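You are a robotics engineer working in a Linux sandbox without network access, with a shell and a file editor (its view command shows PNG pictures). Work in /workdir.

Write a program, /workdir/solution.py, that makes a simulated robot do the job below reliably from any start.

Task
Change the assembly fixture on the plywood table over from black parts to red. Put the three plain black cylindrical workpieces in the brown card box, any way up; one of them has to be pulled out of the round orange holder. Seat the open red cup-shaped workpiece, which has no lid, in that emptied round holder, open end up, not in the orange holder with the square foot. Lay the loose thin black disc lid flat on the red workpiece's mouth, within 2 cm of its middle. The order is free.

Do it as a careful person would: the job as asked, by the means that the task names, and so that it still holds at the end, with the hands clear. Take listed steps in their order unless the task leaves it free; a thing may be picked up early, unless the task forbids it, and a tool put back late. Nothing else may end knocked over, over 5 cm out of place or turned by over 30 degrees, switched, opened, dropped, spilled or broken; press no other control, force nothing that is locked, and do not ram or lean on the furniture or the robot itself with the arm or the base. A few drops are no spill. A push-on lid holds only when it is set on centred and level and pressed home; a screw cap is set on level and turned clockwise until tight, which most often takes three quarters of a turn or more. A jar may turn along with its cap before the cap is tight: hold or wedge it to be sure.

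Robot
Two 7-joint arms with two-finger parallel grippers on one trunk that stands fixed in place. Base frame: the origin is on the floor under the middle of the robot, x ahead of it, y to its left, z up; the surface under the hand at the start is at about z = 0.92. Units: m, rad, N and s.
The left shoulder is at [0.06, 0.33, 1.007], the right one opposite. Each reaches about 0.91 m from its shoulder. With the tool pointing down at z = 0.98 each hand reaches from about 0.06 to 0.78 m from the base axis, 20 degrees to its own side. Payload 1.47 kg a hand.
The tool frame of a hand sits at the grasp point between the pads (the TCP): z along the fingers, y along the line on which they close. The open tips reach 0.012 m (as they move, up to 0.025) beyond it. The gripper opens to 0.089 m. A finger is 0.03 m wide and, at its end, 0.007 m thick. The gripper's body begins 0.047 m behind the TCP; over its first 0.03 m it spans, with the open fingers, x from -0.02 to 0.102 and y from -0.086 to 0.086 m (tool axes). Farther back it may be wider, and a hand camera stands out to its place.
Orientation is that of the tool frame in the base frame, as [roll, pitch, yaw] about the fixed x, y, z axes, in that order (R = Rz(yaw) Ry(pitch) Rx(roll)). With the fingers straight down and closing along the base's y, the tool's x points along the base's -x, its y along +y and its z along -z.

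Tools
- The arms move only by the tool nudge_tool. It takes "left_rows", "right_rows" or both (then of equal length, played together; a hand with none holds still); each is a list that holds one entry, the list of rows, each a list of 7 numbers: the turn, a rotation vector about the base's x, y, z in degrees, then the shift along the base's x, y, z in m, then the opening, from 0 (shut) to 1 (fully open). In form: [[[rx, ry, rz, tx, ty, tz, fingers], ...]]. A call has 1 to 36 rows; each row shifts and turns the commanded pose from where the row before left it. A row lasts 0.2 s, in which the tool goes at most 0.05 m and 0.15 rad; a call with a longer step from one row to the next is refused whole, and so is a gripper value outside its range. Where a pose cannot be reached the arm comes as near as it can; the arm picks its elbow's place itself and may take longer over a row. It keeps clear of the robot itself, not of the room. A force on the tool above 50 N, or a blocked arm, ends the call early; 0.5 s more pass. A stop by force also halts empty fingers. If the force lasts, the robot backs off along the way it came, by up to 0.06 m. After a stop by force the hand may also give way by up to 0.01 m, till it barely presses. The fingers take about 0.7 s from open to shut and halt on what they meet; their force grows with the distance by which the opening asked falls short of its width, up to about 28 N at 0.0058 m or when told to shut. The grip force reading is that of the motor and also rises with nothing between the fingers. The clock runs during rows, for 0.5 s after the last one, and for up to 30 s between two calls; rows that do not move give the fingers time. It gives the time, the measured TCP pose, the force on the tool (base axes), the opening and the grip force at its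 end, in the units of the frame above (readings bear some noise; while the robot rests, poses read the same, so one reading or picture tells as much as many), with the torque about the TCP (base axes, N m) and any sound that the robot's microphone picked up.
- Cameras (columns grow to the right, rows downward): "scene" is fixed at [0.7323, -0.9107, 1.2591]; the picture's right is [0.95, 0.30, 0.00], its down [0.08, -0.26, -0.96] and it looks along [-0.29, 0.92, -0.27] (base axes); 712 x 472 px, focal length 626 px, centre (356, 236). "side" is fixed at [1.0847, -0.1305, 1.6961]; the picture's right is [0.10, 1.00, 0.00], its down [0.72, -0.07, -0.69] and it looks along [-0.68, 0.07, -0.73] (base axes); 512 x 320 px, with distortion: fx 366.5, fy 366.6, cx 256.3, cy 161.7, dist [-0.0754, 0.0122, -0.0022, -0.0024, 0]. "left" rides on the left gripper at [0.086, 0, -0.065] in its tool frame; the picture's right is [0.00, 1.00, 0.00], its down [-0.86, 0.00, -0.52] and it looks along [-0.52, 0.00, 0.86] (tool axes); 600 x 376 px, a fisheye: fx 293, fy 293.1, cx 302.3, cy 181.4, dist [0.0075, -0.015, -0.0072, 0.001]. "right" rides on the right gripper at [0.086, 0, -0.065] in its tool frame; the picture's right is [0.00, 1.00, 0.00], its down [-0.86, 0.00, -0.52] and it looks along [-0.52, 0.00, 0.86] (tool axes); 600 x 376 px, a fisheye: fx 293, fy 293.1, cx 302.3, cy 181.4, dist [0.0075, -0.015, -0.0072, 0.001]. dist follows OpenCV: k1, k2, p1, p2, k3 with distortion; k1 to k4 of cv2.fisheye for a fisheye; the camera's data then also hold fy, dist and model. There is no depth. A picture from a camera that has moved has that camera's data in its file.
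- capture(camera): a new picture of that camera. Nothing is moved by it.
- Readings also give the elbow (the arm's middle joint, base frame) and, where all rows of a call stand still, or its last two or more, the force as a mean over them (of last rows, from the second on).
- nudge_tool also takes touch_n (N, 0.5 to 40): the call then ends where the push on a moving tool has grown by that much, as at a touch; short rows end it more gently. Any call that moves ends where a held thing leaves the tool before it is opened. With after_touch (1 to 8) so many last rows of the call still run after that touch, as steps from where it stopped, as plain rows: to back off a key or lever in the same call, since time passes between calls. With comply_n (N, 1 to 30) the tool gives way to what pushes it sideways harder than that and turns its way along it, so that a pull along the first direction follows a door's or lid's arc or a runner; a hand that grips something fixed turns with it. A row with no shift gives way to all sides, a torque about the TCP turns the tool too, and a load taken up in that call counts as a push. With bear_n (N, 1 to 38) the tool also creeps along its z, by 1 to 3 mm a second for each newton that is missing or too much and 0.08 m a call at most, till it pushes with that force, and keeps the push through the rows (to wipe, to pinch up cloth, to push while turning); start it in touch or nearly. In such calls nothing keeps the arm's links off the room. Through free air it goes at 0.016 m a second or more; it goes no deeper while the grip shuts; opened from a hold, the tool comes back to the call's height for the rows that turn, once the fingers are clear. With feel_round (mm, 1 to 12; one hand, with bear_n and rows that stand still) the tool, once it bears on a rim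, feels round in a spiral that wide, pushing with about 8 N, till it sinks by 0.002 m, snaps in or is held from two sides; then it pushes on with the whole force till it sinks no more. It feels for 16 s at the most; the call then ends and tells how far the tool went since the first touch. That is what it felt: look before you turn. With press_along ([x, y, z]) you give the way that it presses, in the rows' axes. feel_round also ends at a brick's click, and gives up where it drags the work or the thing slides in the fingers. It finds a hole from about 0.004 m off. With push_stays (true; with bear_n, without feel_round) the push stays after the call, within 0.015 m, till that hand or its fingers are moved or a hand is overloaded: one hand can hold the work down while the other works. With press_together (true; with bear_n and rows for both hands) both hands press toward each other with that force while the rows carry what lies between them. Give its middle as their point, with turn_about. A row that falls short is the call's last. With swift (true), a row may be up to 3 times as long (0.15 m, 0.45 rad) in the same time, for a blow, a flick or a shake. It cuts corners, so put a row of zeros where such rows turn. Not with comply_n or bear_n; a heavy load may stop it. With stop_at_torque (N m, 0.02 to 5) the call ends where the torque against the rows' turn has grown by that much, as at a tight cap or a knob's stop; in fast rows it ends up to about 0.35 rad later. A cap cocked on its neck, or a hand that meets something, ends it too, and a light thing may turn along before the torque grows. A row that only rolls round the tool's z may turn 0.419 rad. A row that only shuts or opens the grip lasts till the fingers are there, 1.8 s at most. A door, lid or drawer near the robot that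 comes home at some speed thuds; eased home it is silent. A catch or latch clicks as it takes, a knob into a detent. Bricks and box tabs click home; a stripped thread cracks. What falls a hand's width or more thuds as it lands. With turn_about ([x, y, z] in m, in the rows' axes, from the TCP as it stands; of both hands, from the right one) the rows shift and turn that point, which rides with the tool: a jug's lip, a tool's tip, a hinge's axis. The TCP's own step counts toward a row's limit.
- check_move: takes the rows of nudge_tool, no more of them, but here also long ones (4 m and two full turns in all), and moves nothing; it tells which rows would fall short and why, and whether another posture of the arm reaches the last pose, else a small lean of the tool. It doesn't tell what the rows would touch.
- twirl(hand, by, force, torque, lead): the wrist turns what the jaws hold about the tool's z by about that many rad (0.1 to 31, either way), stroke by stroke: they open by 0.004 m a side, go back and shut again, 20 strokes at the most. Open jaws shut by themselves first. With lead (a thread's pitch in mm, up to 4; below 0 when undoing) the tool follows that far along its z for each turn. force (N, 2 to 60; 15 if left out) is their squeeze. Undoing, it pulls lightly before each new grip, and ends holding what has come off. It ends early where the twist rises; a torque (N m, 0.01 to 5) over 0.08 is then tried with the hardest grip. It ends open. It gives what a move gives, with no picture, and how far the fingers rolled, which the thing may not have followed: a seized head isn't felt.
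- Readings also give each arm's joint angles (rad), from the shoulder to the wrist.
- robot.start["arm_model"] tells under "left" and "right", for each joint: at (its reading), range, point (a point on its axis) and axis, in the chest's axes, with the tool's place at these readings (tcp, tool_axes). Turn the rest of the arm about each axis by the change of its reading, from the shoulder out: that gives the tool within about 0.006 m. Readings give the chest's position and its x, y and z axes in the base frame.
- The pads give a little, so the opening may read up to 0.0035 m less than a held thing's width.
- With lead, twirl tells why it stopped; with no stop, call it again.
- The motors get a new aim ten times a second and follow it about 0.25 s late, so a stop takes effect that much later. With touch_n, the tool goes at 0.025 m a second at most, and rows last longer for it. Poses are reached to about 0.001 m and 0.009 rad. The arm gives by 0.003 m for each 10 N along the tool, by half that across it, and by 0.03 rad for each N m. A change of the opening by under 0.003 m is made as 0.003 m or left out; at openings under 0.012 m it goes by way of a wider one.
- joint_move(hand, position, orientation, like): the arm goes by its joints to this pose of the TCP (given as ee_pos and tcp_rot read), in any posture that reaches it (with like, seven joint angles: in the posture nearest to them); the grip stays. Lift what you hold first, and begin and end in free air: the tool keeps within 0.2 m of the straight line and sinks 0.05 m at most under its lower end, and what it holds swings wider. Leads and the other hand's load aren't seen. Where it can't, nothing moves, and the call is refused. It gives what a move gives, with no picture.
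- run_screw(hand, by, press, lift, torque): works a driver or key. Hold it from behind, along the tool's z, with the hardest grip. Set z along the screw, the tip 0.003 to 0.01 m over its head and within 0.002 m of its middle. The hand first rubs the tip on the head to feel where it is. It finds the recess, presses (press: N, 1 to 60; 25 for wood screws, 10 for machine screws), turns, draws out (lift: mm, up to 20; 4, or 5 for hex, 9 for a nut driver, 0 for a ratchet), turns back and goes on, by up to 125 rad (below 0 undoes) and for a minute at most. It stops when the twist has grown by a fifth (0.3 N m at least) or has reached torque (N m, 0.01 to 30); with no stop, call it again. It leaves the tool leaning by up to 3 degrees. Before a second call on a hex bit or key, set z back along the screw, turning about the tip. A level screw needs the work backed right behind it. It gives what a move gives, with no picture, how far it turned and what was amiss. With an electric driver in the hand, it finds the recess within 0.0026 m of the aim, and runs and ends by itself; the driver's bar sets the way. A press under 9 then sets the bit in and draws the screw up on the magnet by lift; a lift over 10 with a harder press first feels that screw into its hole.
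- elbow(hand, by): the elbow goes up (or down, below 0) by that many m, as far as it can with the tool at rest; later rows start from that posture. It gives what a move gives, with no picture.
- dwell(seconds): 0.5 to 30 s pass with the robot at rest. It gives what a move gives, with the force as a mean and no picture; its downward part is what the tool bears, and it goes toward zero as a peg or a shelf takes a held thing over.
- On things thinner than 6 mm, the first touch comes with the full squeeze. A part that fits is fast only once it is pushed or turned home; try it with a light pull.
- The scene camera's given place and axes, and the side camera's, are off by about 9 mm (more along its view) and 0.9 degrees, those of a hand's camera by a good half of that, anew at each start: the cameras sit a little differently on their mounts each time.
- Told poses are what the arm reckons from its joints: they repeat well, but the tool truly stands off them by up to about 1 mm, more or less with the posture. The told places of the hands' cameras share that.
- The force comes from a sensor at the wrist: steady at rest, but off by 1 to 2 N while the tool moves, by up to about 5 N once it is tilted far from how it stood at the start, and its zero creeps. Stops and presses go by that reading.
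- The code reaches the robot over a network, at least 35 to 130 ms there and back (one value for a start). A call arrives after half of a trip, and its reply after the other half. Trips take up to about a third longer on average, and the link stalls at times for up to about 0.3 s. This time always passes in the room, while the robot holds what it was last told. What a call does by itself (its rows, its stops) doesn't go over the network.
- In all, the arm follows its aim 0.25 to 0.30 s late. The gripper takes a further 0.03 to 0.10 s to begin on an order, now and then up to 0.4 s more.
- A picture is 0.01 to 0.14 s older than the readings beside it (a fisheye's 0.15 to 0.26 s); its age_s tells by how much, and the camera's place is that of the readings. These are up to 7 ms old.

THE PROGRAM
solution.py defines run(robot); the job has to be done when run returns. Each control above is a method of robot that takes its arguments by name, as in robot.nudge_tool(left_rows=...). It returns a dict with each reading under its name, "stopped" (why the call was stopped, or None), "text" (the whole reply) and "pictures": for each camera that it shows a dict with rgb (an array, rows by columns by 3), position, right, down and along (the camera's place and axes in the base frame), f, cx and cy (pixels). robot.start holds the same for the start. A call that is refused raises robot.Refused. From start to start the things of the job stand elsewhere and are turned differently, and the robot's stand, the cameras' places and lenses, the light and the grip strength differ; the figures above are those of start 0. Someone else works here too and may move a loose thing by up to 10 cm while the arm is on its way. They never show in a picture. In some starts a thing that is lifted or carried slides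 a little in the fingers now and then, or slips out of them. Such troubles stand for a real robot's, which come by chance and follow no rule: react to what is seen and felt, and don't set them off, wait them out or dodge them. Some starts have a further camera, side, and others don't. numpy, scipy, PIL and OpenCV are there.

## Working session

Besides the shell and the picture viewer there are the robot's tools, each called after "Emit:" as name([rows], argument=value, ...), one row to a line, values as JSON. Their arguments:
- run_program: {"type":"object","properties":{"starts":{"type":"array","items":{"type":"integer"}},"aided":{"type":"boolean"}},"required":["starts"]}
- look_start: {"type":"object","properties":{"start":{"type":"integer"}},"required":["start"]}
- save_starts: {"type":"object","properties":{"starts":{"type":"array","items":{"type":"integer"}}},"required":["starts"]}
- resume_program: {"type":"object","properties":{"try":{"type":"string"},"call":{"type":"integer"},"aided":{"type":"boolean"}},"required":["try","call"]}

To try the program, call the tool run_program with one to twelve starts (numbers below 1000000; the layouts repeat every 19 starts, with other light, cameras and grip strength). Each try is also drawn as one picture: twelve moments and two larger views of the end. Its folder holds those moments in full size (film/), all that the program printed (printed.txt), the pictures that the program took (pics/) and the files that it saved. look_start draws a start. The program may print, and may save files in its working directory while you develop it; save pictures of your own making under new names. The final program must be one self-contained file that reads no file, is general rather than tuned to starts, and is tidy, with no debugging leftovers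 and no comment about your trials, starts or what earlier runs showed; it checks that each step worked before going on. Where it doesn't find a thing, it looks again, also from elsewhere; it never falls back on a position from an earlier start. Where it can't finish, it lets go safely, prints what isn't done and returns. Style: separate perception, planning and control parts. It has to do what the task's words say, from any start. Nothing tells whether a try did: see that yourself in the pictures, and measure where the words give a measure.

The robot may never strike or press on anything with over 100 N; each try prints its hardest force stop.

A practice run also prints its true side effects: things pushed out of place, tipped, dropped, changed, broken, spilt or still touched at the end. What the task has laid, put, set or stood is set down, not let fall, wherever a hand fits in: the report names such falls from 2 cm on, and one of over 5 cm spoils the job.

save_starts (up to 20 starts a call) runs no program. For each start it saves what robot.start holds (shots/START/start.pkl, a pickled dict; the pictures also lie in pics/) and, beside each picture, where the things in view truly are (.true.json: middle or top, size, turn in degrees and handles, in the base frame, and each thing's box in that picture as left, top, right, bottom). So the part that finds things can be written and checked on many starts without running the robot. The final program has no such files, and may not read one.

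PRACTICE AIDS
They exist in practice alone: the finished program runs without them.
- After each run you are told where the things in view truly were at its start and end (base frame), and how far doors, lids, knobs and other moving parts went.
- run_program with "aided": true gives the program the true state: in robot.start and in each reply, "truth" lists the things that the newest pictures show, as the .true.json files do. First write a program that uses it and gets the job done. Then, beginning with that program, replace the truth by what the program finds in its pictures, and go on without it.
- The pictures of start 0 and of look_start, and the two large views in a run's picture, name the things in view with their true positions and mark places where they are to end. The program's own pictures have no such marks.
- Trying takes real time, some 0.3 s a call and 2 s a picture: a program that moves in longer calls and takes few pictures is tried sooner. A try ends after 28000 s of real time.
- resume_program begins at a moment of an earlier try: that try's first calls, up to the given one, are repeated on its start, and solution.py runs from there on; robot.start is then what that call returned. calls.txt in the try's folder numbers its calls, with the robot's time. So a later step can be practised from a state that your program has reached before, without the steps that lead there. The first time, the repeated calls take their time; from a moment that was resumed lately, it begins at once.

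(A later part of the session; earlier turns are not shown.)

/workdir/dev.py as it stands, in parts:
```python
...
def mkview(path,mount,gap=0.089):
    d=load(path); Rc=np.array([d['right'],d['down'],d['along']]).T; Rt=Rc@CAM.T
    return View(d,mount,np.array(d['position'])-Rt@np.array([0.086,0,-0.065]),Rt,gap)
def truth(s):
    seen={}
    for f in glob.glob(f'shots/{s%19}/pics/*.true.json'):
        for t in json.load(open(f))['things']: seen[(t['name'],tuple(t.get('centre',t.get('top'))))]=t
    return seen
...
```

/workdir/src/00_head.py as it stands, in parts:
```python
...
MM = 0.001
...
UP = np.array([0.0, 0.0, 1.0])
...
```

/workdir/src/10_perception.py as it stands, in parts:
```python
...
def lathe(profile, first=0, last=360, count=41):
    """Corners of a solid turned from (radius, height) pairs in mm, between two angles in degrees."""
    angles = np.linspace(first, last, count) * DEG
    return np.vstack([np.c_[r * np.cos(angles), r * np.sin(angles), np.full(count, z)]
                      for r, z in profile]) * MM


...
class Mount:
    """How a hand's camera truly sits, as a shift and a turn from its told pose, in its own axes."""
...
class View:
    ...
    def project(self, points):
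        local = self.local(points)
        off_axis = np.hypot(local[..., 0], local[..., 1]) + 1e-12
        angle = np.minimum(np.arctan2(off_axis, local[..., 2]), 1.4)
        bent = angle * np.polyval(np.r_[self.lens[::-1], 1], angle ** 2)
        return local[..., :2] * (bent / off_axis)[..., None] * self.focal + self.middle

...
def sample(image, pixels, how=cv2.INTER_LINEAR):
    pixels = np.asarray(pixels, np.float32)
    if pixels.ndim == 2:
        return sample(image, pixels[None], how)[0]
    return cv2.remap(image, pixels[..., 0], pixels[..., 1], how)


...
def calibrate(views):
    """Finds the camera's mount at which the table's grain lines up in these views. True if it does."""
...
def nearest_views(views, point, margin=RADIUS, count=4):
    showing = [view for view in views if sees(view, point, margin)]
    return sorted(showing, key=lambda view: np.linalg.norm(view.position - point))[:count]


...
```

```bash
cd /workdir && cat src/10_perception.py
```

```text
# ---------------------------------------------------------------------------- the parts and the hand

RADIUS = 20 * MM            # of the workpieces and the lid
PIECE_HEIGHT = 25 * MM
MOUTH_RADIUS = 15 * MM
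LID_EDGE = 2.4 * MM         # thickness of the lid's brim
LID_BOSS = 3.5 * MM         # the boss under the brim
HOLDER_FLOOR = 6 * MM       # heights over the holder's foot
HOLDER_TOP = 46 * MM
BOX_HALF = np.array([60, 50, 30]) * MM
BOX_WALL = 3 * MM
FINGER_HALF_WIDTH = 15 * MM


def tip_reach(gap):
    """How far the fingertips stand beyond the TCP at this opening."""
    return float(np.interp(gap / MM, [0, 18, 39, 49, 58, 71, 89],
                           [24.3, 25.0, 24.0, 22.7, 21.3, 18.2, 12.2])) * MM


def lathe(profile, first=0, last=360, count=41):
    """Corners of a solid turned from (radius, height) pairs in mm, between two angles in degrees."""
    angles = np.linspace(first, last, count) * DEG
    return np.vstack([np.c_[r * np.cos(angles), r * np.sin(angles), np.full(count, z)]
                      for r, z in profile]) * MM


def cuboid(xs, ys, zs):
    return np.array(list(itertools.product(xs, ys, zs)))


@dataclass(frozen=True, eq=False)
class Shape:
    """A kind of thing: its convex solids, and the colour that sets it off from the table."""
    name: str
    solids: tuple
    colour: str


DRUM = lathe([(19.3, -12.5), (20, -11.8), (20, 11.8), (19.3, 12.5)])
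PIECE = Shape("black workpiece", (DRUM,), "black")
CUP = Shape("red workpiece", (DRUM,), "red")
LID = Shape("lid", (lathe([(19.6, -1.2), (20, -0.6), (20, 0.4), (19.3, 1.2)]),), "black")
BOX = Shape("box", (cuboid(*np.c_[-BOX_HALF, BOX_HALF]),), "brown")
HOLDER = Shape("round holder", (lathe([(26, 0), (26, 4)]),) + tuple(
    lathe([(20.5, 4), (25.2, 4), (20.5, 45.5), (25.2, 45.5)], side + first, side + first + 15.5, 3)
    for side in (90, 270) for first in (-31, -15.5, 0, 15.5)), "red")


@dataclass(eq=False)
class Thing:
    """A shape at a pose. The score is the share of its outline that the pictures bear out."""
    shape: Shape
    centre: np.ndarray
    frame: np.ndarray
    score: float = 0.0

    @property
    def axis(self):
        return self.frame[:, 2]

    @property
    def tilt(self):
        return float(np.arccos(min(1.0, abs(self.axis[2]))))

    @property
    def yaw(self):
        return bearing(self.frame[:, 0])

    def solids(self):
        return [solid @ self.frame.T + self.centre for solid in self.shape.solids]


def finger_solids(gap):
    """Convex solids round both fingers and their links, in the tool frame."""
    tip, half = tip_reach(gap), gap / 2
    solids = []
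    for side in (-1, 1):
        solids.append(cuboid((-0.017, 0.017), side * (half + np.array([-0.0005, 0.016])), (tip - 0.05, tip + 0.001)))
        solids.append(cuboid((-0.017, 0.017), side * (half + np.array([-0.004, 0.05])), (tip - 0.08, tip - 0.035)))
    return solids


# ---------------------------------------------------------------------------- perception

class Mount:
    """How a hand's camera truly sits, as a shift and a turn from its told pose, in its own axes."""

    def __init__(self):
        self.offset = np.zeros(6)


class View:
    """One picture of a hand's fisheye camera, with the pose of the hand that took it."""

    def __init__(self, picture, mount, tool_position, tool_axes, gap):
        self.rgb = np.asarray(picture["rgb"], np.float32)
        self.mount = mount
        self.told_position = np.array(picture["position"], float)
        self.told_frame = turn(rotvec(np.array([picture["right"], picture["down"], picture["along"]]).T))
        self.focal = np.array([picture["f"], picture.get("fy", picture["f"])])
        self.middle = np.array([picture["cx"], picture["cy"]])
        self.lens = np.array(picture["dist"], float)
        self.fingers = [solid @ tool_axes.T + tool_position for solid in finger_solids(gap)]
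        self.update()

    def update(self):
        """Takes over the mount's newest calibration."""
        self.position, self.frame = self.pose(self.mount.offset)
        height, width = self.rgb.shape[:2]
        clear = np.zeros((height, width), np.uint8)
        cv2.circle(clear, tuple(self.middle.astype(int)), int(0.98 * self.focal[0]), 1, -1)
        clear[:2] = clear[-18:] = clear[:, :2] = clear[:, -2:] = 0
        for solid in self.fingers:
            cv2.fillConvexPoly(clear, cv2.convexHull(self.project(solid).round().astype(np.int32)), 0)
        self.clear = clear.astype(np.float32)
        red, green, blue = self.rgb[::4, ::4][clear[::4, ::4] > 0].T
        warm = (red > 1.04 * blue) & (green > 0.6 * red) & (green >= np.percentile(green, 50))
        self.light = float(np.median(green[warm])) if warm.sum() > 50 else 128.0
        self.likeness = self.colour_maps()

    def pose(self, offset):
        return self.told_position + self.told_frame @ offset[:3], self.told_frame @ turn(offset[3:6])

    def local(self, points):
        return (points - self.position) @ self.frame

    def project(self, points):
        local = self.local(points)
        off_axis = np.hypot(local[..., 0], local[..., 1]) + 1e-12
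        angle = np.minimum(np.arctan2(off_axis, local[..., 2]), 1.4)
        bent = angle * np.polyval(np.r_[self.lens[::-1], 1], angle ** 2)
        return local[..., :2] * (bent / off_axis)[..., None] * self.focal + self.middle

    def sight_lines(self, pixels):
        """Unit vectors through these pixels, in the camera's axes."""
        flat = (pixels - self.middle) / self.focal
        bent = np.linalg.norm(flat, axis=1) + 1e-12
        angle = bent
        for _ in range(8):
            angle = bent / np.polyval(np.r_[self.lens[::-1], 1], angle ** 2)
        return np.c_[flat * (np.sin(angle) / bent)[:, None], np.cos(angle)]

    def contrast(self, colour):
        """A picture that falls across the outline of a thing of this colour; 1 is the table's brightness."""
        if colour in ("red", "red"):
            return (self.rgb[..., 0] - self.rgb[..., 1]) / self.light
        return -self.rgb[..., :2].mean(axis=2) / self.light

    def colour_maps(self):
        """For each colour a picture of how well each pixel has it, from 0 to 1."""
        red, green, blue = np.moveaxis(cv2.GaussianBlur(self.rgb, (0, 0), 0.8), 2, 0) + 4
        shade, redness = green / self.light, (red - green) / (red + green)
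        return {"black": ramp(shade, 0.62, 0.42) * ramp(redness, 0.22, 0.12),
                "brown": ramp(shade, 0.85, 0.65) * ramp(redness, 0.25, 0.17),
                "table": ramp(shade, 0.45, 0.6) * ramp(redness, 0.28, 0.22) * ramp((red - blue) / red, 0.0, 0.04),
                "red": ramp(redness, 0.22, 0.34)}


def ramp(values, zero, one):
    return np.clip((values - zero) / (one - zero), 0, 1).astype(np.float32)


def sample(image, pixels, how=cv2.INTER_LINEAR):
    pixels = np.asarray(pixels, np.float32)
    if pixels.ndim == 2:
        return sample(image, pixels[None], how)[0]
    return cv2.remap(image, pixels[..., 0], pixels[..., 1], how)


def plane_grid(low, high, cell, z):
    xs, ys = np.meshgrid(np.arange(low[0], high[0], cell), np.arange(low[1], high[1], cell))
    return np.dstack([xs, ys, np.full(xs.shape, z)])


def wood_grain(view, grid):
    """The picture laid on the table's plane: its fine grain, and where there is nothing but grain."""
    pixels = view.project(grid)
    shade = np.log(sample(view.rgb[..., 1:].mean(axis=2), pixels, cv2.INTER_CUBIC).clip(0) + 5)
    grain = cv2.GaussianBlur(shade, (0, 0), 1.0) - cv2.GaussianBlur(shade, (0, 0), 4.0)
    near = np.linalg.norm(grid - view.position, axis=2) < 0.42
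    bare = (sample(view.likeness["table"] * view.clear, pixels) > 0.5) & (abs(grain) < 0.07) & near
    return grain, cv2.erode(bare.astype(np.uint8), np.ones((37, 37))) > 0


def grain_shift(patch, window):
    """Where the patch lies in the window, from its middle, in cells; None without a sharp match."""
    match = cv2.matchTemplate(window, patch, cv2.TM_CCOEFF_NORMED)
    row, column = np.unravel_index(match.argmax(), match.shape)
    if match[row, column] < 0.55 or min(row, column) == 0 or max(row, column) == len(match) - 1:
        return None
    m = match[row - 1:row + 2, column - 1:column + 2].astype(float)
    slope = np.array([m[1, 2] - m[1, 0], m[2, 1] - m[0, 1]]) / 2
    skew = (m[0, 2] + m[2, 0] - m[0, 0] - m[2, 2]) / 4
    bend = np.array([[2 * m[1, 1] - m[1, 2] - m[1, 0], skew], [skew, 2 * m[1, 1] - m[2, 1] - m[0, 1]]])
    if np.linalg.eigvalsh(bend)[0] < 0.01:
        return None
    return np.linalg.solve(bend, slope) + np.array([column, row]) - len(match) // 2


def grain_matches(views, grid, cell, span):
    """Pairs of views with the sight lines in which both see the same spots of grain."""
    grains = [wood_grain(view, grid) for view in views]
    half, edge = 16, 16 + span
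    pairs = []
    for a, b in itertools.combinations(range(len(views)), 2):
        shared = (grains[a][1] & grains[b][1])[edge:-edge:24, edge:-edge:24]
        spots = []
        for row, column in np.argwhere(shared) * 24 + edge:
            shift = grain_shift(grains[a][0][row - half:row + half + 1, column - half:column + half + 1],
                                grains[b][0][row - edge:row + edge + 1, column - edge:column + edge + 1])
            if shift is not None:
                spots.append((grid[row, column], grid[row, column] + np.r_[shift * cell, 0]))
        if spots:
            pairs.append([(views[k], views[k].sight_lines(views[k].project(points)))
                          for k, points in zip((a, b), np.swapaxes(spots, 0, 1))])
    return pairs


def calibrate(views):
    """Finds the camera's mount at which the table's grain lines up in these views. True if it does."""
    mount, cell = views[0].mount, 0.8 * MM
    places = np.array([view.position[:2] for view in views])
    grid = plane_grid(places.min(axis=0) - 0.17, places.max(axis=0) + 0.17, cell, TABLE_Z)
    spread = np.r_[np.full(3, 5 * MM), np.full(3, 0.5 * DEG)]

    def spots(view, lines, offset):
        position, frame = view.pose(offset)
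        lines = lines @ frame.T
        return (position + lines * (TABLE_Z - position[2]) / lines[:, 2:])[:, :2]

    def misses(offset):
        gaps = [(spots(*a, offset) - spots(*b, offset)).ravel() / MM for a, b in pairs]
        return np.concatenate(gaps + [0.3 * offset / spread])

    for span, scale in ((36, 6.0), (10, 1.0), (3, 0.3)):
        pairs = grain_matches(views, grid, cell, span)
        if sum(len(a[1]) for a, _ in pairs) < 25:
            return False
        mount.offset = least_squares(misses, mount.offset, loss="cauchy", f_scale=scale, x_scale=spread).x
        for view in views:
            view.update()
    return np.median(abs(misses(mount.offset))) < 0.7


def outline(view, thing, covers=()):
    """Points on the thing's outline in this view, with their pixels and outward normals."""
    solids = thing.solids()
    hulls = []
    for solid in solids + [solid for cover in covers for solid in cover.solids()]:
        local = view.local(solid)
        flat = (local[:, :2] / np.maximum(local[:, 2:], 0.02) * view.focal).astype(np.float32)
        order = cv2.convexHull(flat, returnPoints=False)[:, 0]
        hulls.append((solid[order], flat[order]))
    points, ways = [], []
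    for k, (corners, flat) in enumerate(hulls[:len(solids)]):
        sides = np.roll(flat, -1, axis=0) - flat
        lengths = np.linalg.norm(sides, axis=1) + 1e-9
        ends = np.r_[0, np.cumsum(lengths)]
        marks = np.arange(1.0, ends[-1], max(2.0, ends[-1] / 250))
        side = np.searchsorted(ends, marks) - 1
        share = ((marks - ends[side]) / lengths[side])[:, None]
        beside = flat[side] + sides[side] * share + 1.5 * sides[side][:, ::-1] * (1, -1) / lengths[side, None]
        free = np.ones(len(marks), bool)
        for _, other in hulls[:k] + hulls[k + 1:]:
            edges, reach = np.roll(other, -1, axis=0) - other, beside[:, None] - other
            free &= (edges[:, 0] * reach[..., 1] - edges[:, 1] * reach[..., 0] < 0).any(axis=1)
        way = (np.roll(corners, -1, axis=0) - corners)[side]
        points.append((corners[side] + way * share)[free])
        ways.append(way[free])
    points, ways = np.vstack(points), np.vstack(ways)
    if len(points) == 0:
        return points, np.zeros((0, 2)), np.zeros((0, 2))
    pixels = view.project(points)
    along = view.project(points + 1e-4 * ways / np.linalg.norm(ways, axis=1)[:, None]) - pixels
    normals = along[:, ::-1] * (1, -1) / (np.linalg.norm(along, axis=1)[:, None] + 1e-12)
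    seen = sample(view.clear, pixels + 2 * normals) > 0.99
    return points[seen], pixels[seen], normals[seen]


def edge_offsets(image, pixels, normals, span):
    """How far along each normal the picture falls most steeply; NaN where it has no edge."""
    steps = np.arange(-span - 2, span + 2.01, 0.25)
    profiles = sample(image, pixels[:, None] + normals[:, None] * steps[:, None], cv2.INTER_CUBIC)
    falls = -4 * gaussian_filter1d(profiles, 2.5, axis=1, order=1)
    best = falls[:, 8:-8].argmax(axis=1) + 8
    before, peak, after = (falls[np.arange(len(best)), best + k] for k in (-1, 0, 1))
    offsets = steps[best] + 0.125 * (before - after) / np.minimum(before - 2 * peak + after, -1e-9)
    return np.where((peak > 0.025) & (peak >= before) & (peak >= after), offsets, np.nan)


def fit(thing, views, slack, axes=np.eye(3), covers=(), spans=(8, 6, 4, 3, 2, 2)):
    """Moves the thing till its outline lies on the edges in the views.

    slack holds how far its pose may be off: three shifts along the given axes and three turns about them.
    """
    slack = np.asarray(slack, float)
    free = slack > 0
    images = [view.contrast(thing.shape.colour) for view in views]
    moved = np.zeros(free.sum())
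    thing = replace(thing, score=0.0)
    for span in spans:
        rates, offsets = [], []
        for view, image in zip(views, images):
            points, pixels, normals = outline(view, thing, covers)
            if len(points) < 10:
                continue
            motions = [np.broadcast_to(axis, points.shape) for axis in axes.T]
            motions += [np.cross(axis, points - thing.centre) for axis in axes.T]
            shifted = view.project(points + 1e-5 * np.array(motions)[free])
            rates.append((((shifted - pixels) * normals).sum(axis=2) * 1e5).T)
            offsets.append(edge_offsets(image, pixels, normals, span))
        if not rates:
            return replace(thing, score=0.0)
        rates, offsets = np.vstack(rates) * slack[free], np.concatenate(offsets)
        found = np.isfinite(offsets)
        rates, offsets, step = rates[found], offsets[found], np.zeros(len(moved))
        for _ in range(6):
            weights = 0.3 / (1 + ((offsets - rates @ step) / (span / 4)) ** 2)
            step = np.linalg.solve(rates.T @ (rates * weights[:, None]) + np.eye(len(step)),
                                   rates.T @ (weights * offsets) - moved)
        moved += step
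        change = np.zeros(6)
        change[free] = step * slack[free]
        thing = Thing(thing.shape, thing.centre + axes @ change[:3], turn(axes @ change[3:]) @ thing.frame,
                      float((abs(offsets - rates @ step) < 0.9).sum() / len(found)))
    return thing


def sees(view, point, margin=RADIUS, reach=0.45):
    """Whether the view shows this point and its surroundings, from near enough."""
    around = point + margin * np.array([[0, 0, 0], [1, 0, 0], [-1, 0, 0], [0, 1, 0], [0, -1, 0]])
    return np.linalg.norm(point - view.position) < reach and sample(view.clear, view.project(around)).mean() > 0.7


def blobs(views, colour, low, high, heights, inner, outer, least):
    """Places where the views agree on a patch of this colour that fills the inner radius but not the outer."""
    cell = inner / 7
    size = np.arange(-int(outer / cell) - 2, int(outer / cell) + 3) * cell
    radii = np.hypot(*np.meshgrid(size, size))
    disc, ring = radii < inner, abs(radii - outer) < 1.5 * cell
    kernel = (disc / disc.sum() - ring / ring.sum()).astype(np.float32)
    maps = [np.dstack([view.likeness[colour] * view.clear, view.clear]) for view in views]
    peaks = []
    for z in heights:
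        grid = plane_grid(low, high, cell, z)
        total = np.zeros(grid.shape[:2] + (2,), np.float32)
        for view, layers in zip(views, maps):
            nearness = np.exp(-(np.linalg.norm(grid - view.position, axis=2) / 0.25) ** 2).astype(np.float32)
            total += sample(layers, view.project(grid)) * nearness[..., None]
        rating = cv2.filter2D(total[..., 0] / (total[..., 1] + 0.003), -1, kernel)
        tops = (rating > least) & (rating == cv2.dilate(rating, np.ones((7, 7))))
        peaks += [(rating[row, column], grid[row, column]) for row, column in np.argwhere(tops)]
    places = []
    for _, place in sorted(peaks, key=lambda peak: -peak[0]):
        if all(apart(place, other) > 1.5 * inner for other in places):
            places.append(place)
    return places


def best_of(things):
    return max(things, key=lambda thing: thing.score)


def nearest_views(views, point, margin=RADIUS, count=4):
    showing = [view for view in views if sees(view, point, margin)]
    return sorted(showing, key=lambda view: np.linalg.norm(view.position - point))[:count]


def colour_share(views, points, colour):
    """How much of these points the views show in this colour."""
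    pixels = [view.project(points) for view in views]
    seen = np.array([sample(view.clear, spots) for view, spots in zip(views, pixels)])
    like = np.array([sample(view.likeness[colour], spots) for view, spots in zip(views, pixels)])
    return float((seen * like).sum() / (seen.sum() + 1e-6))


def on_table(views, place, radius):
    return bool(views) and colour_share(views, lathe([(radius / MM, 0)]) + at_height(place, TABLE_Z), "table") > 0.4


def filled_in(thing, views):
    """Whether the inside of the thing's outline has its colour."""
    inside = thing.centre + 0.8 * (thing.solids()[0] - thing.centre)
    return colour_share(views, inside, thing.shape.colour) > 0.6


def fit_workpiece(shape, place, views):
    """The workpiece at this place, standing or else lying on its side."""
    standing = Thing(shape, at_height(place, TABLE_Z + PIECE_HEIGHT / 2), np.eye(3))
    standing = fit(standing, views, (0.01, 0.01, 0.003, 0, 0, 0))
    if standing.score > 0.75:
        return standing
    tries = [fit(Thing(shape, place, np.eye(3)), views, (0.01, 0.01, 0.01, 0.2, 0.2, 0))]
    tries += [fit(Thing(shape, at_height(place, TABLE_Z + RADIUS), swing(level(yaw))), views,
                  (0.01, 0.01, 0.004, 0, 0, 0.5)) for yaw in np.arange(0, 180, 45) * DEG]
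    other = best_of(tries)
    return other if other.score > standing.score + 0.08 else standing


def fit_lid(place, views):
    return fit(Thing(LID, place, np.eye(3)), views, (0.01, 0.01, 0.01, 0.3, 0.3, 0), spans=(9, 8, 6, 4, 3, 2, 2))


def find_parts(views, low, high):
    """The black workpieces, red workpieces and lids that the views show between two corners of the table."""
    heights = TABLE_Z + np.array([4, 13, 24, 35, 46]) * MM
    found = []
    for colour in ("black", "red"):
        for place in blobs(views, colour, low, high, heights, 16 * MM, 28 * MM, 0.4):
            near = nearest_views(views, place)
            if not on_table(near, place, 0.06):
                continue
            if colour == "black":
                thing = best_of([fit_workpiece(PIECE, place, near), fit_lid(place, near)])
            else:
                thing = fit_workpiece(CUP, place, near)
            if thing.score > 0.55 and -0.004 < thing.centre[2] - TABLE_Z < 0.06 and filled_in(thing, near):
                found.append(thing)
    parts = []
    for thing in sorted(found, key=lambda thing: -thing.score):
        if all(np.linalg.norm(thing.centre - other.centre) > 0.012 for other in parts):
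            parts.append(thing)
    return parts


def seated(shape, holder):
    """A workpiece as it stands in the holder."""
    return Thing(shape, holder.centre + UP * (HOLDER_FLOOR + PIECE_HEIGHT / 2), np.eye(3))


def fit_holder(holder, views, filled, spans=(8, 6, 4, 3, 2, 2)):
    for some in (spans[:-2], spans[-2:]):
        covers = [seated(PIECE, holder)] if filled else []
        holder = fit(holder, views, (0.01, 0.01, 0.004, 0, 0, 0.4), covers=covers, spans=some)
    return holder


def find_holder(views, low, high):
    """The orange holder with the round foot, or None."""
    found = []
    for place in blobs(views, "red", low, high, [TABLE_Z + 0.015], 27 * MM, 48 * MM, 0.2):
        near = nearest_views(views, place, 0.03)
        tries = [fit_holder(Thing(HOLDER, at_height(place, TABLE_Z + 0.004), yawed(yaw)), near, True)
                 for yaw in np.arange(0, 180, 30) * DEG]
        found += [holder for holder in tries if holder.score > 0.55]
    return best_of(found) if found else None


def fit_box(box, views, spans=(24, 18, 12, 8, 5, 3, 2)):
    return fit(box, views, (0.02, 0.02, 0, 0, 0, 0.3), spans=spans)


def find_box(views, low, high):
    """The card box, or None."""
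    found = []
    for place in blobs(views, "brown", low, high, [TABLE_Z + BOX_HALF[2]], 48 * MM, 90 * MM, 0.35):
        near = nearest_views(views, place, 0.04)
        if on_table(near, place, 0.12):
            tries = [fit_box(Thing(BOX, place, yawed(yaw)), near) for yaw in np.arange(0, 180, 22.5) * DEG]
            found += [box for box in tries if box.score > 0.45]
    return best_of(found) if found else None
```

```bash
cd /workdir && cat src/exp_arm.py dev.py t3.py mont.py; cat solution.py | tail -60; nproc; free -g
```

```text
class Arm:
    def __init__(self, robot, side):
        self.robot, self.side = robot, side
        self.reading = robot.start
        self.opening = 1.0
        self.sync()
    @property
    def position(self): return np.array(self.reading[self.side + "_ee_pos"])
    @property
    def frame(self): return Rotation.from_euler("xyz", self.reading[self.side + "_tcp_rot"]).as_matrix()
    def sync(self): self.aim, self.aim_frame = self.position, self.frame
    def play(self, rows, **options):
        for first in range(0, len(rows), 36):
            part = [[*map(float, row), float(self.opening)] for row in rows[first:first + 36]]
            self.reading = self.robot.nudge_tool(**{self.side + "_rows": [part]}, **options)
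            if self.reading["stopped"]:
                self.sync(); return False
        return True
    def move(self, position, frame=None, step=0.045):
        frame = self.aim_frame if frame is None else frame
        position=np.array(position)
        q7 = self.reading[self.side + "_joint angles"][6] * (1 if self.side == "left" else -1)
        h0, h1 = (bearing(p - SHOULDER[self.side]) for p in (self.aim, position))
        y0 = h0 + q7 + wrap(tool_yaw(self.aim_frame) - h0 - q7)
        y1 = h1 + wrap(tool_yaw(frame) - h1)
        b0, b1 = -self.aim_frame[:, 2], -frame[:, 2]
        n = int(max(np.linalg.norm(position - self.aim) / step, (abs(y1 - y0) + np.linalg.norm(b1 - b0)) / 0.135)) + 1
        rows=[]; p,R=self.aim,self.aim_frame
        for s in np.arange(1,n+1)/n:
            b=b0+(b1-b0)*s; R1=tool_frame(y0+(y1-y0)*s,b/np.linalg.norm(b)); p1=self.aim+(position-self.aim)*s
            rows.append(np.r_[rotvec(R1@R.T)/DEG,p1-p]); p,R=p1,R1
        self.aim,self.aim_frame=position,frame
        return self.play(rows+[np.zeros(6)])
    def unfold(self,position,frame):
        h=bearing(position-SHOULDER[self.side]); sg=1 if self.side=='left' else -1
        self.reading=self.robot.joint_move(hand=self.side,position=[float(v) for v in position],orientation=[float(v) for v in Rotation.from_matrix(frame).as_euler('xyz')],like=[float(-sg*h),0.2,0,1.4,0,1.3,float(sg*wrap(tool_yaw(frame)-h))])
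        self.aim,self.aim_frame=np.array(position),frame
import json,glob,cv2,numpy as np,time,os
src=''.join(open(f).read() for f in ['src/00_head.py','src/10_perception.py'])
exec(compile(src,'core','exec'))
np.set_printoptions(precision=2,suppress=True,linewidth=200)
def load(path):
    d=json.load(open(path.replace('.png','.json'))); d['rgb']=cv2.imread(path)[:,:,::-1].copy(); return d
CAM=np.array([[0,1,0],[-0.856,0,-0.517],[-0.517,0,0.856]]).T; CAM=turn(rotvec(CAM))
def mkview(path,mount,gap=0.089):
    d=load(path); Rc=np.array([d['right'],d['down'],d['along']]).T; Rt=Rc@CAM.T
    return View(d,mount,np.array(d['position'])-Rt@np.array([0.086,0,-0.065]),Rt,gap)
def truth(s):
    seen={}
    for f in glob.glob(f'shots/{s%19}/pics/*.true.json'):
        for t in json.load(open(f))['things']: seen[(t['name'],tuple(t.get('centre',t.get('top'))))]=t
    return seen
def draw(v,things,scale=1,crop=None):
    im=cv2.resize(v.rgb[...,::-1].astype(np.uint8),None,fx=scale,fy=scale,interpolation=cv2.INTER_CUBIC)
    cs,_=cv2.findContours(cv2.resize(v.clear,None,fx=scale,fy=scale).astype(np.uint8),cv2.RETR_LIST,cv2.CHAIN_APPROX_NONE); cv2.drawContours(im,cs,-1,(255,128,0),1)
    for t in things:
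        for p in outline(v,t)[1]:
            q=((p+0.5)*scale).astype(int)
            im[q[1],q[0]]=(0,255,0)
    if crop: im=im[crop[1]*scale:crop[3]*scale,crop[0]*scale:crop[2]*scale]
    return im
from dev import *
import sys,pickle
for s in map(int,sys.argv[1:]):
    views=[];t0=time.time()
    for side in('left','right'):
        m=Mount(); vs=[mkview(f,m) for f in sorted(glob.glob(f'runs/005_start{s}/pics/*_{side}.png'))[1:]]
        ok=calibrate(vs); views+=vs
        print(s,side,ok,m.offset[:3]/MM,m.offset[3:]/DEG,'light',[int(v.light) for v in vs],'%.1fs'%(time.time()-t0))
    lo,hi=(0.25,-0.6),(0.95,0.6)
    th=find_parts(views,lo,hi);t1=time.time()-t0; th+=[find_holder(views,lo,hi),find_box(views,lo,hi)]
    T=truth(s)
    for t in th:
        if t is None: print('   NONE'); continue
        k=min([k for k in T if 'ramp' not in k[0] and 'board' not in k[0]],key=lambda k:np.linalg.norm(np.array(k[1])-t.centre))
        print('   ',t.shape.name,'%.2f'%t.score,k[0],(t.centre-k[1])/MM,'tilt %.1f dir %.1f yaw %.1f'%(t.tilt/DEG,bearing(t.axis)/DEG,t.yaw/DEG))
    print('   %.1f %.1f'%(t1,time.time()-t0))
import sys,cv2,numpy as np
# mont.py out scale x0 y0 x1 y1 cols files...
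out,sc=sys.argv[1],float(sys.argv[2]); x0,y0,x1,y1,cols=map(int,sys.argv[3:8])
ims=[]
for f in sys.argv[8:]:
    im=cv2.resize(cv2.imread(f)[y0:y1,x0:x1],None,fx=sc,fy=sc,interpolation=cv2.INTER_CUBIC if sc>1 else cv2.INTER_AREA)
    cv2.putText(im,f.replace('runs/','').replace('pics/','').replace('.png',''),(3,12),0,0.4,(0,255,255),1)
    ims.append(im)
while len(ims)%cols: ims.append(ims[0]*0)
cv2.imwrite(out,np.vstack([np.hstack(ims[i:i+cols]) for i in range(0,len(ims),cols)]))
def tool_yaw(frame):
    return bearing(swing(-frame[:, 2]).T @ frame[:, 0])

class Arm:
    def __init__(self, robot, side):
        self.robot, self.side = robot, side
        self.reading = robot.start
        self.opening = 1.0
        self.sync()
    @property
    def position(self): return np.array(self.reading[self.side + "_ee_pos"])
    @property
    def frame(self): return Rotation.from_euler("xyz", self.reading[self.side + "_tcp_rot"]).as_matrix()
    def sync(self): self.aim, self.aim_frame = self.position, self.frame
    def play(self, rows, **options):
        for first in range(0, len(rows), 36):
            part = [[*map(float, row), float(self.opening)] for row in rows[first:first + 36]]
            self.reading = self.robot.nudge_tool(**{self.side + "_rows": [part]}, **options)
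            if self.reading["stopped"]:
                self.sync(); return False
        return True
    def move(self, position, frame=None, step=0.045):
        frame = self.aim_frame if frame is None else frame
        position=np.array(position)
        q7 = self.reading[self.side + "_joint angles"][6] * (1 if self.side == "left" else -1)
        h0, h1 = (bearing(p - SHOULDER[self.side]) for p in (self.aim, position))
        y0 = h0 + q7 + wrap(tool_yaw(self.aim_frame) - h0 - q7)
        y1 = h1 + wrap(tool_yaw(frame) - h1)
        b0, b1 = -self.aim_frame[:, 2], -frame[:, 2]
        n = int(max(np.linalg.norm(position - self.aim) / step, (abs(y1 - y0) + np.linalg.norm(b1 - b0)) / 0.135)) + 1
        rows=[]; p,R=self.aim,self.aim_frame
        for s in np.arange(1,n+1)/n:
            b=b0+(b1-b0)*s; R1=tool_frame(y0+(y1-y0)*s,b/np.linalg.norm(b)); p1=self.aim+(position-self.aim)*s
            rows.append(np.r_[rotvec(R1@R.T)/DEG,p1-p]); p,R=p1,R1
        self.aim,self.aim_frame=position,frame
        return self.play(rows+[np.zeros(6)])
    def unfold(self,position,frame):
        h=bearing(position-SHOULDER[self.side]); sg=1 if self.side=='left' else -1
        self.reading=self.robot.joint_move(hand=self.side,position=[float(v) for v in position],orientation=[float(v) for v in Rotation.from_matrix(frame).as_euler('xyz')],like=[float(-sg*h),0.2,0,1.4,0,1.3,float(sg*wrap(tool_yaw(frame)-h))])
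        self.aim,self.aim_frame=np.array(position),frame
def run(robot):
    r=Arm(robot,'right'); l=Arm(robot,'left')
    def look(a,x,y,z,yaw,lean=0):
        a.move([x,y,z],tool_frame(yaw*DEG,np.cos(lean*DEG)*UP-np.sin(lean*DEG)*level(yaw*DEG)))
        c=robot.capture(camera=a.side); print(a.side,a.position-a.aim,a.reading[a.side+'_joint angles'],a.reading['stopped'],a.reading['t'])
    l.unfold(np.array([0.55,0.36,1.14]),tool_frame(-90*DEG))
    r.unfold(np.array([0.55,-0.36,1.14]),tool_frame(90*DEG))
    look(l,0.55,0.36,1.14,-90)
    look(l,0.55,0.18,1.14,-90)
    look(l,0.58,0.25,1.10,0)
    look(l,0.55,0.18,1.14,90)
    look(l,0.55,0.36,1.14,90)
    l.move([0.48,0.46,1.16])
    look(r,0.55,-0.36,1.14,90)
    look(r,0.55,-0.16,1.14,90)
    look(r,0.50,0.04,1.10,90)
    look(r,0.50,0.04,1.10,-90)
    look(r,0.55,-0.16,1.14,-90)
    look(r,0.55,-0.36,1.14,-90)
    look(r,0.55,-0.36,1.08,0,-25)
2
               total        used        free      shared  buff/cache   available
Mem:               3           0           3           0           0           3
Swap:              0           0           0
```

View /workdir/start0/pics/000_side.png

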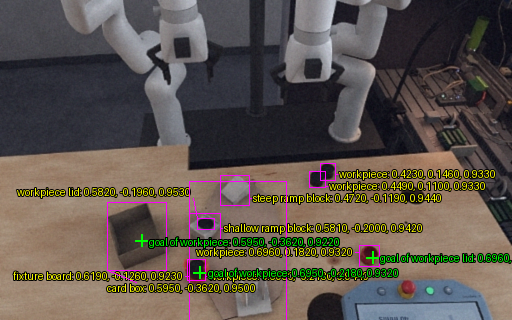

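```bash
cd /workdir && python3 t3.py 1 2 | cut -c1-150; ls runs/005_start1/pics | head -40; python3 mont.py my/m.png 0.6 0 0 600 376 3 $(ls runs/005_start1/pics/*_left.png | tail -n +2) $(ls runs/005_start1/pics/*_right.png | tail -n +2)
```

```text
1 left True [-1.53  2.6   0.23] [ 0.39 -0.25  0.64] light [154, 151, 144, 153, 152] 2.8s
1 right True [-3.7  -3.5  -9.86] [-0.42 -0.01 -0.15] light [173, 162, 147, 139, 149, 165, 147] 6.3s
    red workpiece 0.94 workpiece [1.43 0.98 0.87] tilt 0.0 dir 0.0 yaw 0.0
    lid 0.93 workpiece lid [-0.27 -0.64  0.9 ] tilt 15.4 dir 140.2 yaw 1.1
    black workpiece 0.87 workpiece [ 0.75  0.49 -1.87] tilt 0.0 dir 0.0 yaw 0.0
    black workpiece 0.85 workpiece [ 0.08  0.41 -2.16] tilt 0.0 dir 0.0 yaw 0.0
    lid 0.78 workpiece [-74.28 278.18  12.3 ] tilt 6.6 dir 118.3 yaw 0.2
    lid 0.71 workpiece [187.56 276.87  23.65] tilt 15.3 dir 105.3 yaw 3.2
    lid 0.69 workpiece [121.61 275.71   9.53] tilt 19.2 dir 94.7 yaw 1.8
    round holder 0.91 round holder [ 0.7  -0.62 -5.33] tilt 0.0 dir 0.0 yaw -3.2
    box 0.67 card box [-0.02 -0.04  0.  ] tilt 0.0 dir 0.0 yaw 21.0
   15.9 22.4
2 left True [2.19 2.23 3.72] [-0.04 -0.48  0.27] light [160, 143, 134, 147, 141] 2.5s
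2 right True [0.24 0.75 2.18] [-0.26  0.63 -0.  ] light [149, 140, 135, 121, 139, 144, 145] 6.0s
    lid 0.98 workpiece lid [0.06 0.44 1.33] tilt 19.0 dir 140.4 yaw 1.3
    red workpiece 0.97 workpiece [0.41 1.28 0.68] tilt 0.0 dir 0.0 yaw 0.0
    black workpiece 0.87 workpiece [-0.21  0.78 -1.33] tilt 0.0 dir 0.0 yaw 0.0
    black workpiece 0.86 workpiece [ 0.04  0.75 -1.53] tilt 0.0 dir 0.0 yaw 0.0
    lid 0.67 workpiece [-33.51 323.98  36.23] tilt 21.8 dir 92.5 yaw 1.0
    lid 0.66 workpiece [-53.94 355.8    9.79] tilt 21.0 dir 100.5 yaw -0.6
    lid 0.61 card box [-254.25 -274.08   17.31] tilt 9.3 dir 115.1 yaw 0.3
    lid 0.58 card box [-279.76 -289.71    6.2 ] tilt 10.1 dir 103.7 yaw 0.4
    lid 0.57 workpiece [-21.48 341.98  33.9 ] tilt 14.0 dir 27.3 yaw -0.5
    lid 0.56 workpiece [ -9.1  355.79  10.15] tilt 19.1 dir 93.4 yaw 1.1
    round holder 0.91 round holder [ 1.45  0.6  -5.2 ] tilt 0.0 dir 0.0 yaw -3.0
    box 0.76 card box [ 0.6  -0.12  0.  ] tilt 0.0 dir 0.0 yaw 21.0
   14.4 19.1
000_left.json
000_left.png
000_right.json
000_right.png
000_scene.json
000_scene.png
000_side.json
000_side.png
005_left.json
005_left.png
007_left.json
007_left.png
010_left.json
010_left.png
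012_left.json
012_left.png
015_left.json
015_left.png
018_right.json
018_right.png
021_right.json
021_right.png
023_right.json
023_right.png
026_right.json
026_right.png
028_right.json
028_right.png
030_right.json
030_right.png
033_right.json
033_right.png
```

View /workdir/my/m.png

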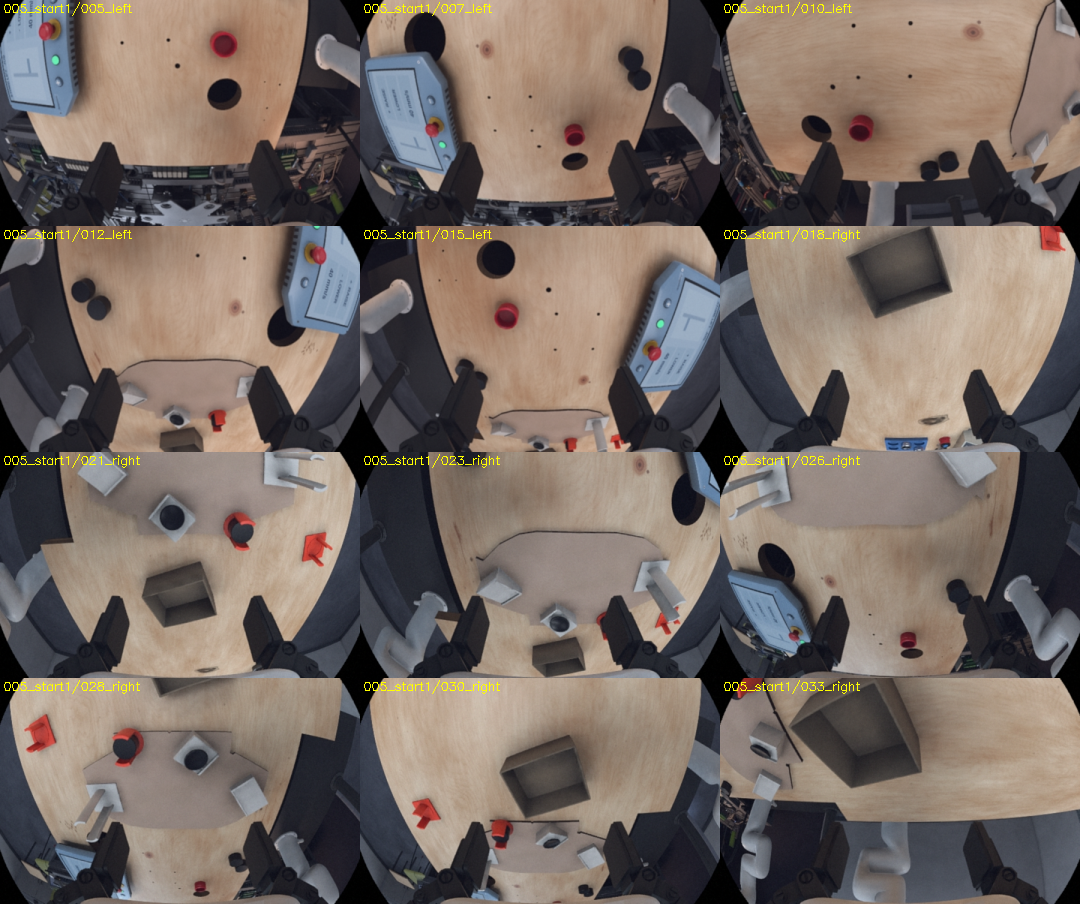

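```bash
cd /workdir && ls runs/004_start0/pics/*.png | xargs -n1 basename | tr '\n' ' '; python3 mont.py my/m.png 0.5 100 0 500 376 6 $(ls runs/004_start0/pics/*_right.png | tail -n +2 | head -30)
```

```text
000_left.png 000_right.png 000_scene.png 000_side.png 005_scene.png 007_scene.png 009_scene.png 011_scene.png 017_right.png 021_right.png 026_right.png 030_right.png 035_right.png 039_right.png 044_right.png 048_right.png 053_right.png 057_right.png 062_right.png 065_right.png 069_right.png 073_right.png 077_right.png 080_right.png 085_right.png 088_right.png 103_right.png 106_right.png 111_right.png 115_right.png 120_right.png 123_right.png 126_right.png 131_right.png 134_right.png 138_right.png 142_right.png 146_right.png 149_right.png 154_right.png 160_right.png 164_right.png 169_right.png 173_right.png 178_right.png 181_right.png 185_left.png 188_left.png 193_left.png 199_left.png 204_left.png 
```

View /workdir/my/m.png

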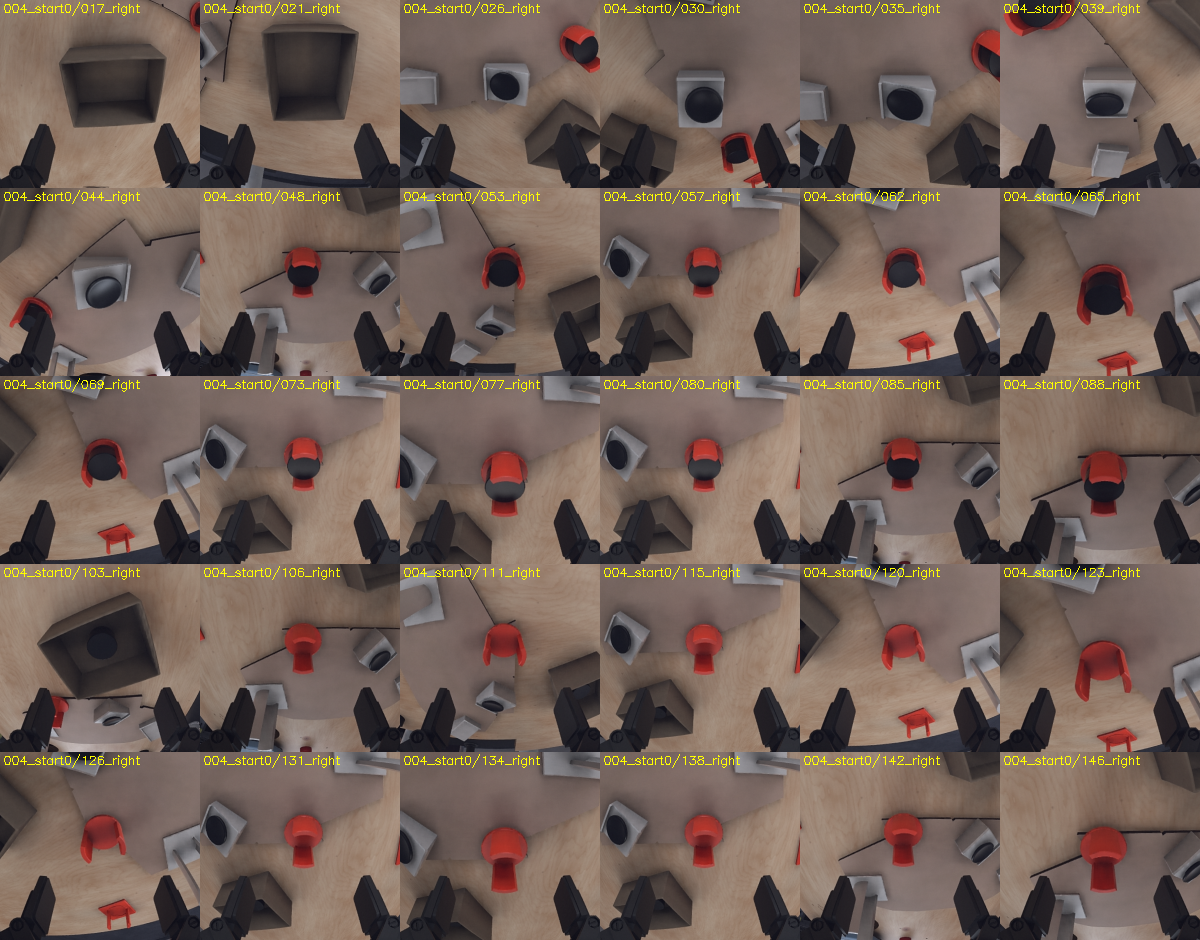

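```bash
cd /workdir && cat > t5.py <<'EOF'
from dev import *
import sys,pickle
for s in (1,2,3,4,5,6,7,8,10,13):
    T=truth(s); P={}
    for k in T: P.setdefault(k[0],[]).append(np.array(k[1]))
    off=P['card box'][0]-(0.595,-0.362,0.95)
    red=max(P['workpiece'],key=lambda p:p[0]+p[1])
    allv={}
    for side in('left','right'):
        m=Mount(); vs=[mkview(f,m) for f in sorted(glob.glob(f'runs/005_start{s}/pics/*_{side}.png'))[1:]]
        calibrate(vs); allv[side]=m.offset
        def col(p,r=0.004):
            out=[]
            for v in nearest_views(vs,p,0.005,3):
                px=v.project(lathe([(r/MM,0)])+p); out.append(np.median(sample(v.rgb,px),axis=0))
            return np.median(out,axis=0) if out else np.full(3,np.nan)
        tab=[]
        for v in vs:
            px=v.rgb[::4,::4][(v.clear*v.likeness['table'])[::4,::4]>0.9]; tab.append(np.median(px,axis=0))
        tab=np.array(tab); t=np.median(tab,axis=0)
        f=lambda c:'%.2f/%+.2f/%+.2f'%(c[1]/t[1],np.log(c[0]/c[1]*t[1]/t[0]),np.log(c[2]/c[1]*t[1]/t[2]))
        if side=='left': print(s,t.astype(int),'blk',f(col(np.array([0.449,0.11,0.945])+off)),'cup',f(col(red+UP*0.0125,0.0175)),'pend',f(col(np.array([0.86,0.2,0.96])+off)),'tabspread',np.ptp(np.log(tab[:,2]/tab[:,0])).round(2))
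        else: print('  ',t.astype(int),'board',f(col(np.array([0.62,-0.1,0.926])+off,0.02)),'ramp',f(col(np.array([0.472,-0.119,0.95])+off)),'box',f(col(np.array([0.595,-0.362,0.925])+off,0.015)),'lid',f(col(np.array([0.582,-0.196,0.956])+off,0.01)),'hold',f(col(np.array([0.899,-0.255,0.925])+off,0.01)))
    pickle.dump(allv,open(f'my/mount{s}.pkl','wb'))
EOF
python3 t5.py
```

```text
1 [174 144 124] blk 0.20/-0.11/+0.42 cup 0.23/+1.16/+0.49 pend 0.61/-0.04/+0.33 tabspread 0.04
   [161 143 129] board 0.97/-0.03/+0.06 ramp 1.12/-0.15/+0.15 box 0.49/-0.03/+0.07 lid 0.25/-0.23/+0.31 hold 0.47/+0.89/-0.01
2 [162 138 119] blk 0.23/-0.17/+0.42 cup 0.24/+1.22/+0.54 pend 0.90/-0.39/+0.35 tabspread 0.03
   [141 134 124] board 0.93/-0.01/+0.06 ramp 1.07/-0.14/+0.15 box 0.53/-0.03/+0.05 lid 0.33/-0.22/+0.28 hold nan/+nan/+nan
3 [163 131 106] blk 0.23/-0.17/+0.40 cup 0.28/+0.97/+0.44 pend 0.77/-0.32/+0.36 tabspread 0.02
   [153 123 103] board 0.95/-0.02/+0.05 ramp 1.07/-0.15/+0.15 box 0.54/-0.04/+0.05 lid 0.29/-0.18/+0.31 hold nan/+nan/+nan
4 [171 143 120] blk 0.25/-0.19/+0.38 cup 0.27/+1.03/+0.45 pend 0.61/+0.14/+0.35 tabspread 0.03
   [159 137 118] board 0.93/-0.04/+0.07 ramp 0.93/-0.15/+0.16 box 0.47/-0.04/+0.06 lid 0.30/-0.17/+0.31 hold nan/+nan/+nan
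5 [175 147 128] blk 0.23/-0.08/+0.39 cup 0.28/+1.07/+0.46 pend 0.87/-0.34/+0.36 tabspread 0.04
   [166 143 131] board 0.95/-0.02/+0.04 ramp 1.04/-0.15/+0.15 box 0.53/-0.04/+0.04 lid 0.41/-0.19/+0.25 hold nan/+nan/+nan
6 [197 164 143] blk 0.22/-0.05/+0.26 cup 0.25/+1.03/+0.47 pend 0.90/-0.37/+0.32 tabspread 0.05
   [216 182 158] board 0.95/-0.03/+0.07 ramp 1.13/-0.15/+0.15 box 0.52/-0.03/+0.03 lid 0.31/-0.17/+0.28 hold nan/+nan/+nan
7 [144 121 101] blk 0.21/-0.21/+0.40 cup 0.29/+1.07/+0.47 pend 0.79/-0.36/+0.35 tabspread 0.02
   [165 142 123] board 0.92/-0.01/+0.04 ramp 1.05/-0.14/+0.13 box 0.52/-0.02/+0.03 lid 0.33/-0.17/+0.28 hold nan/+nan/+nan
8 [170 145 121] blk 0.21/-0.08/+0.37 cup 0.27/+1.04/+0.45 pend 0.84/-0.35/+0.35 tabspread 0.03
   [158 131 109] board 0.99/-0.00/+0.05 ramp 1.04/-0.14/+0.15 box 0.54/-0.03/+0.06 lid 0.30/-0.18/+0.28 hold nan/+nan/+nan
10 [172 148 125] blk 0.23/-0.18/+0.37 cup 0.23/+1.17/+0.56 pend 0.70/-0.35/+0.37 tabspread 0.04
   [172 146 122] board 0.91/-0.02/+0.09 ramp 1.06/-0.15/+0.17 box 0.53/-0.02/+0.07 lid 0.28/-0.20/+0.34 hold nan/+nan/+nan
13 [167 138 116] blk 0.21/-0.08/+0.39 cup 0.28/+1.03/+0.44 pend 0.75/-0.31/+0.36 tabspread 0.02
   [159 133 120] board 1.00/-0.02/+0.04 ramp 1.13/-0.14/+0.12 box 0.48/-0.05/+0.07 lid 0.35/-0.20/+0.24 hold 0.47/+0.86/-0.02
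```

```bash
cd /workdir && ls runs/005_start1; head -c 1500 runs/005_start1/calls.txt; echo; cat runs/005_start1/pics/005_left.json; df -h . | tail -1
```

```text
calls.txt
film
film.png
pics
printed.txt
solution.py
1 2.0 s joint_move
2 4.2 s joint_move
3 5.4 s nudge_tool
4 5.4 s capture
5 7.4 s nudge_tool
6 7.4 s capture
7 10.7 s nudge_tool
8 10.7 s capture
9 13.9 s nudge_tool
10 13.9 s capture
11 15.8 s nudge_tool
12 15.8 s capture
13 18.1 s nudge_tool
14 19.1 s nudge_tool
15 19.1 s capture
16 20.9 s nudge_tool
17 21.0 s capture
18 22.8 s nudge_tool
19 22.8 s capture
20 28.4 s nudge_tool
21 28.5 s capture
22 30.3 s nudge_tool
23 30.4 s capture
24 32.2 s nudge_tool
25 32.2 s capture
26 36.0 s nudge_tool
27 36.1 s capture

{"position": [0.5506, 0.275, 1.205], "right": [-1.0, -0.0021, -0.0045], "down": [-0.0041, 0.8561, 0.5168], "along": [0.0027, 0.5168, -0.8561], "f": 293.0, "cx": 302.3, "cy": 181.4, "fy": 293.1, "dist": [0.0075, -0.015, -0.0072, 0.001], "model": "fisheye", "age_s": 0.222}/dev/vda        252G  1.6G   80G   2% /
```

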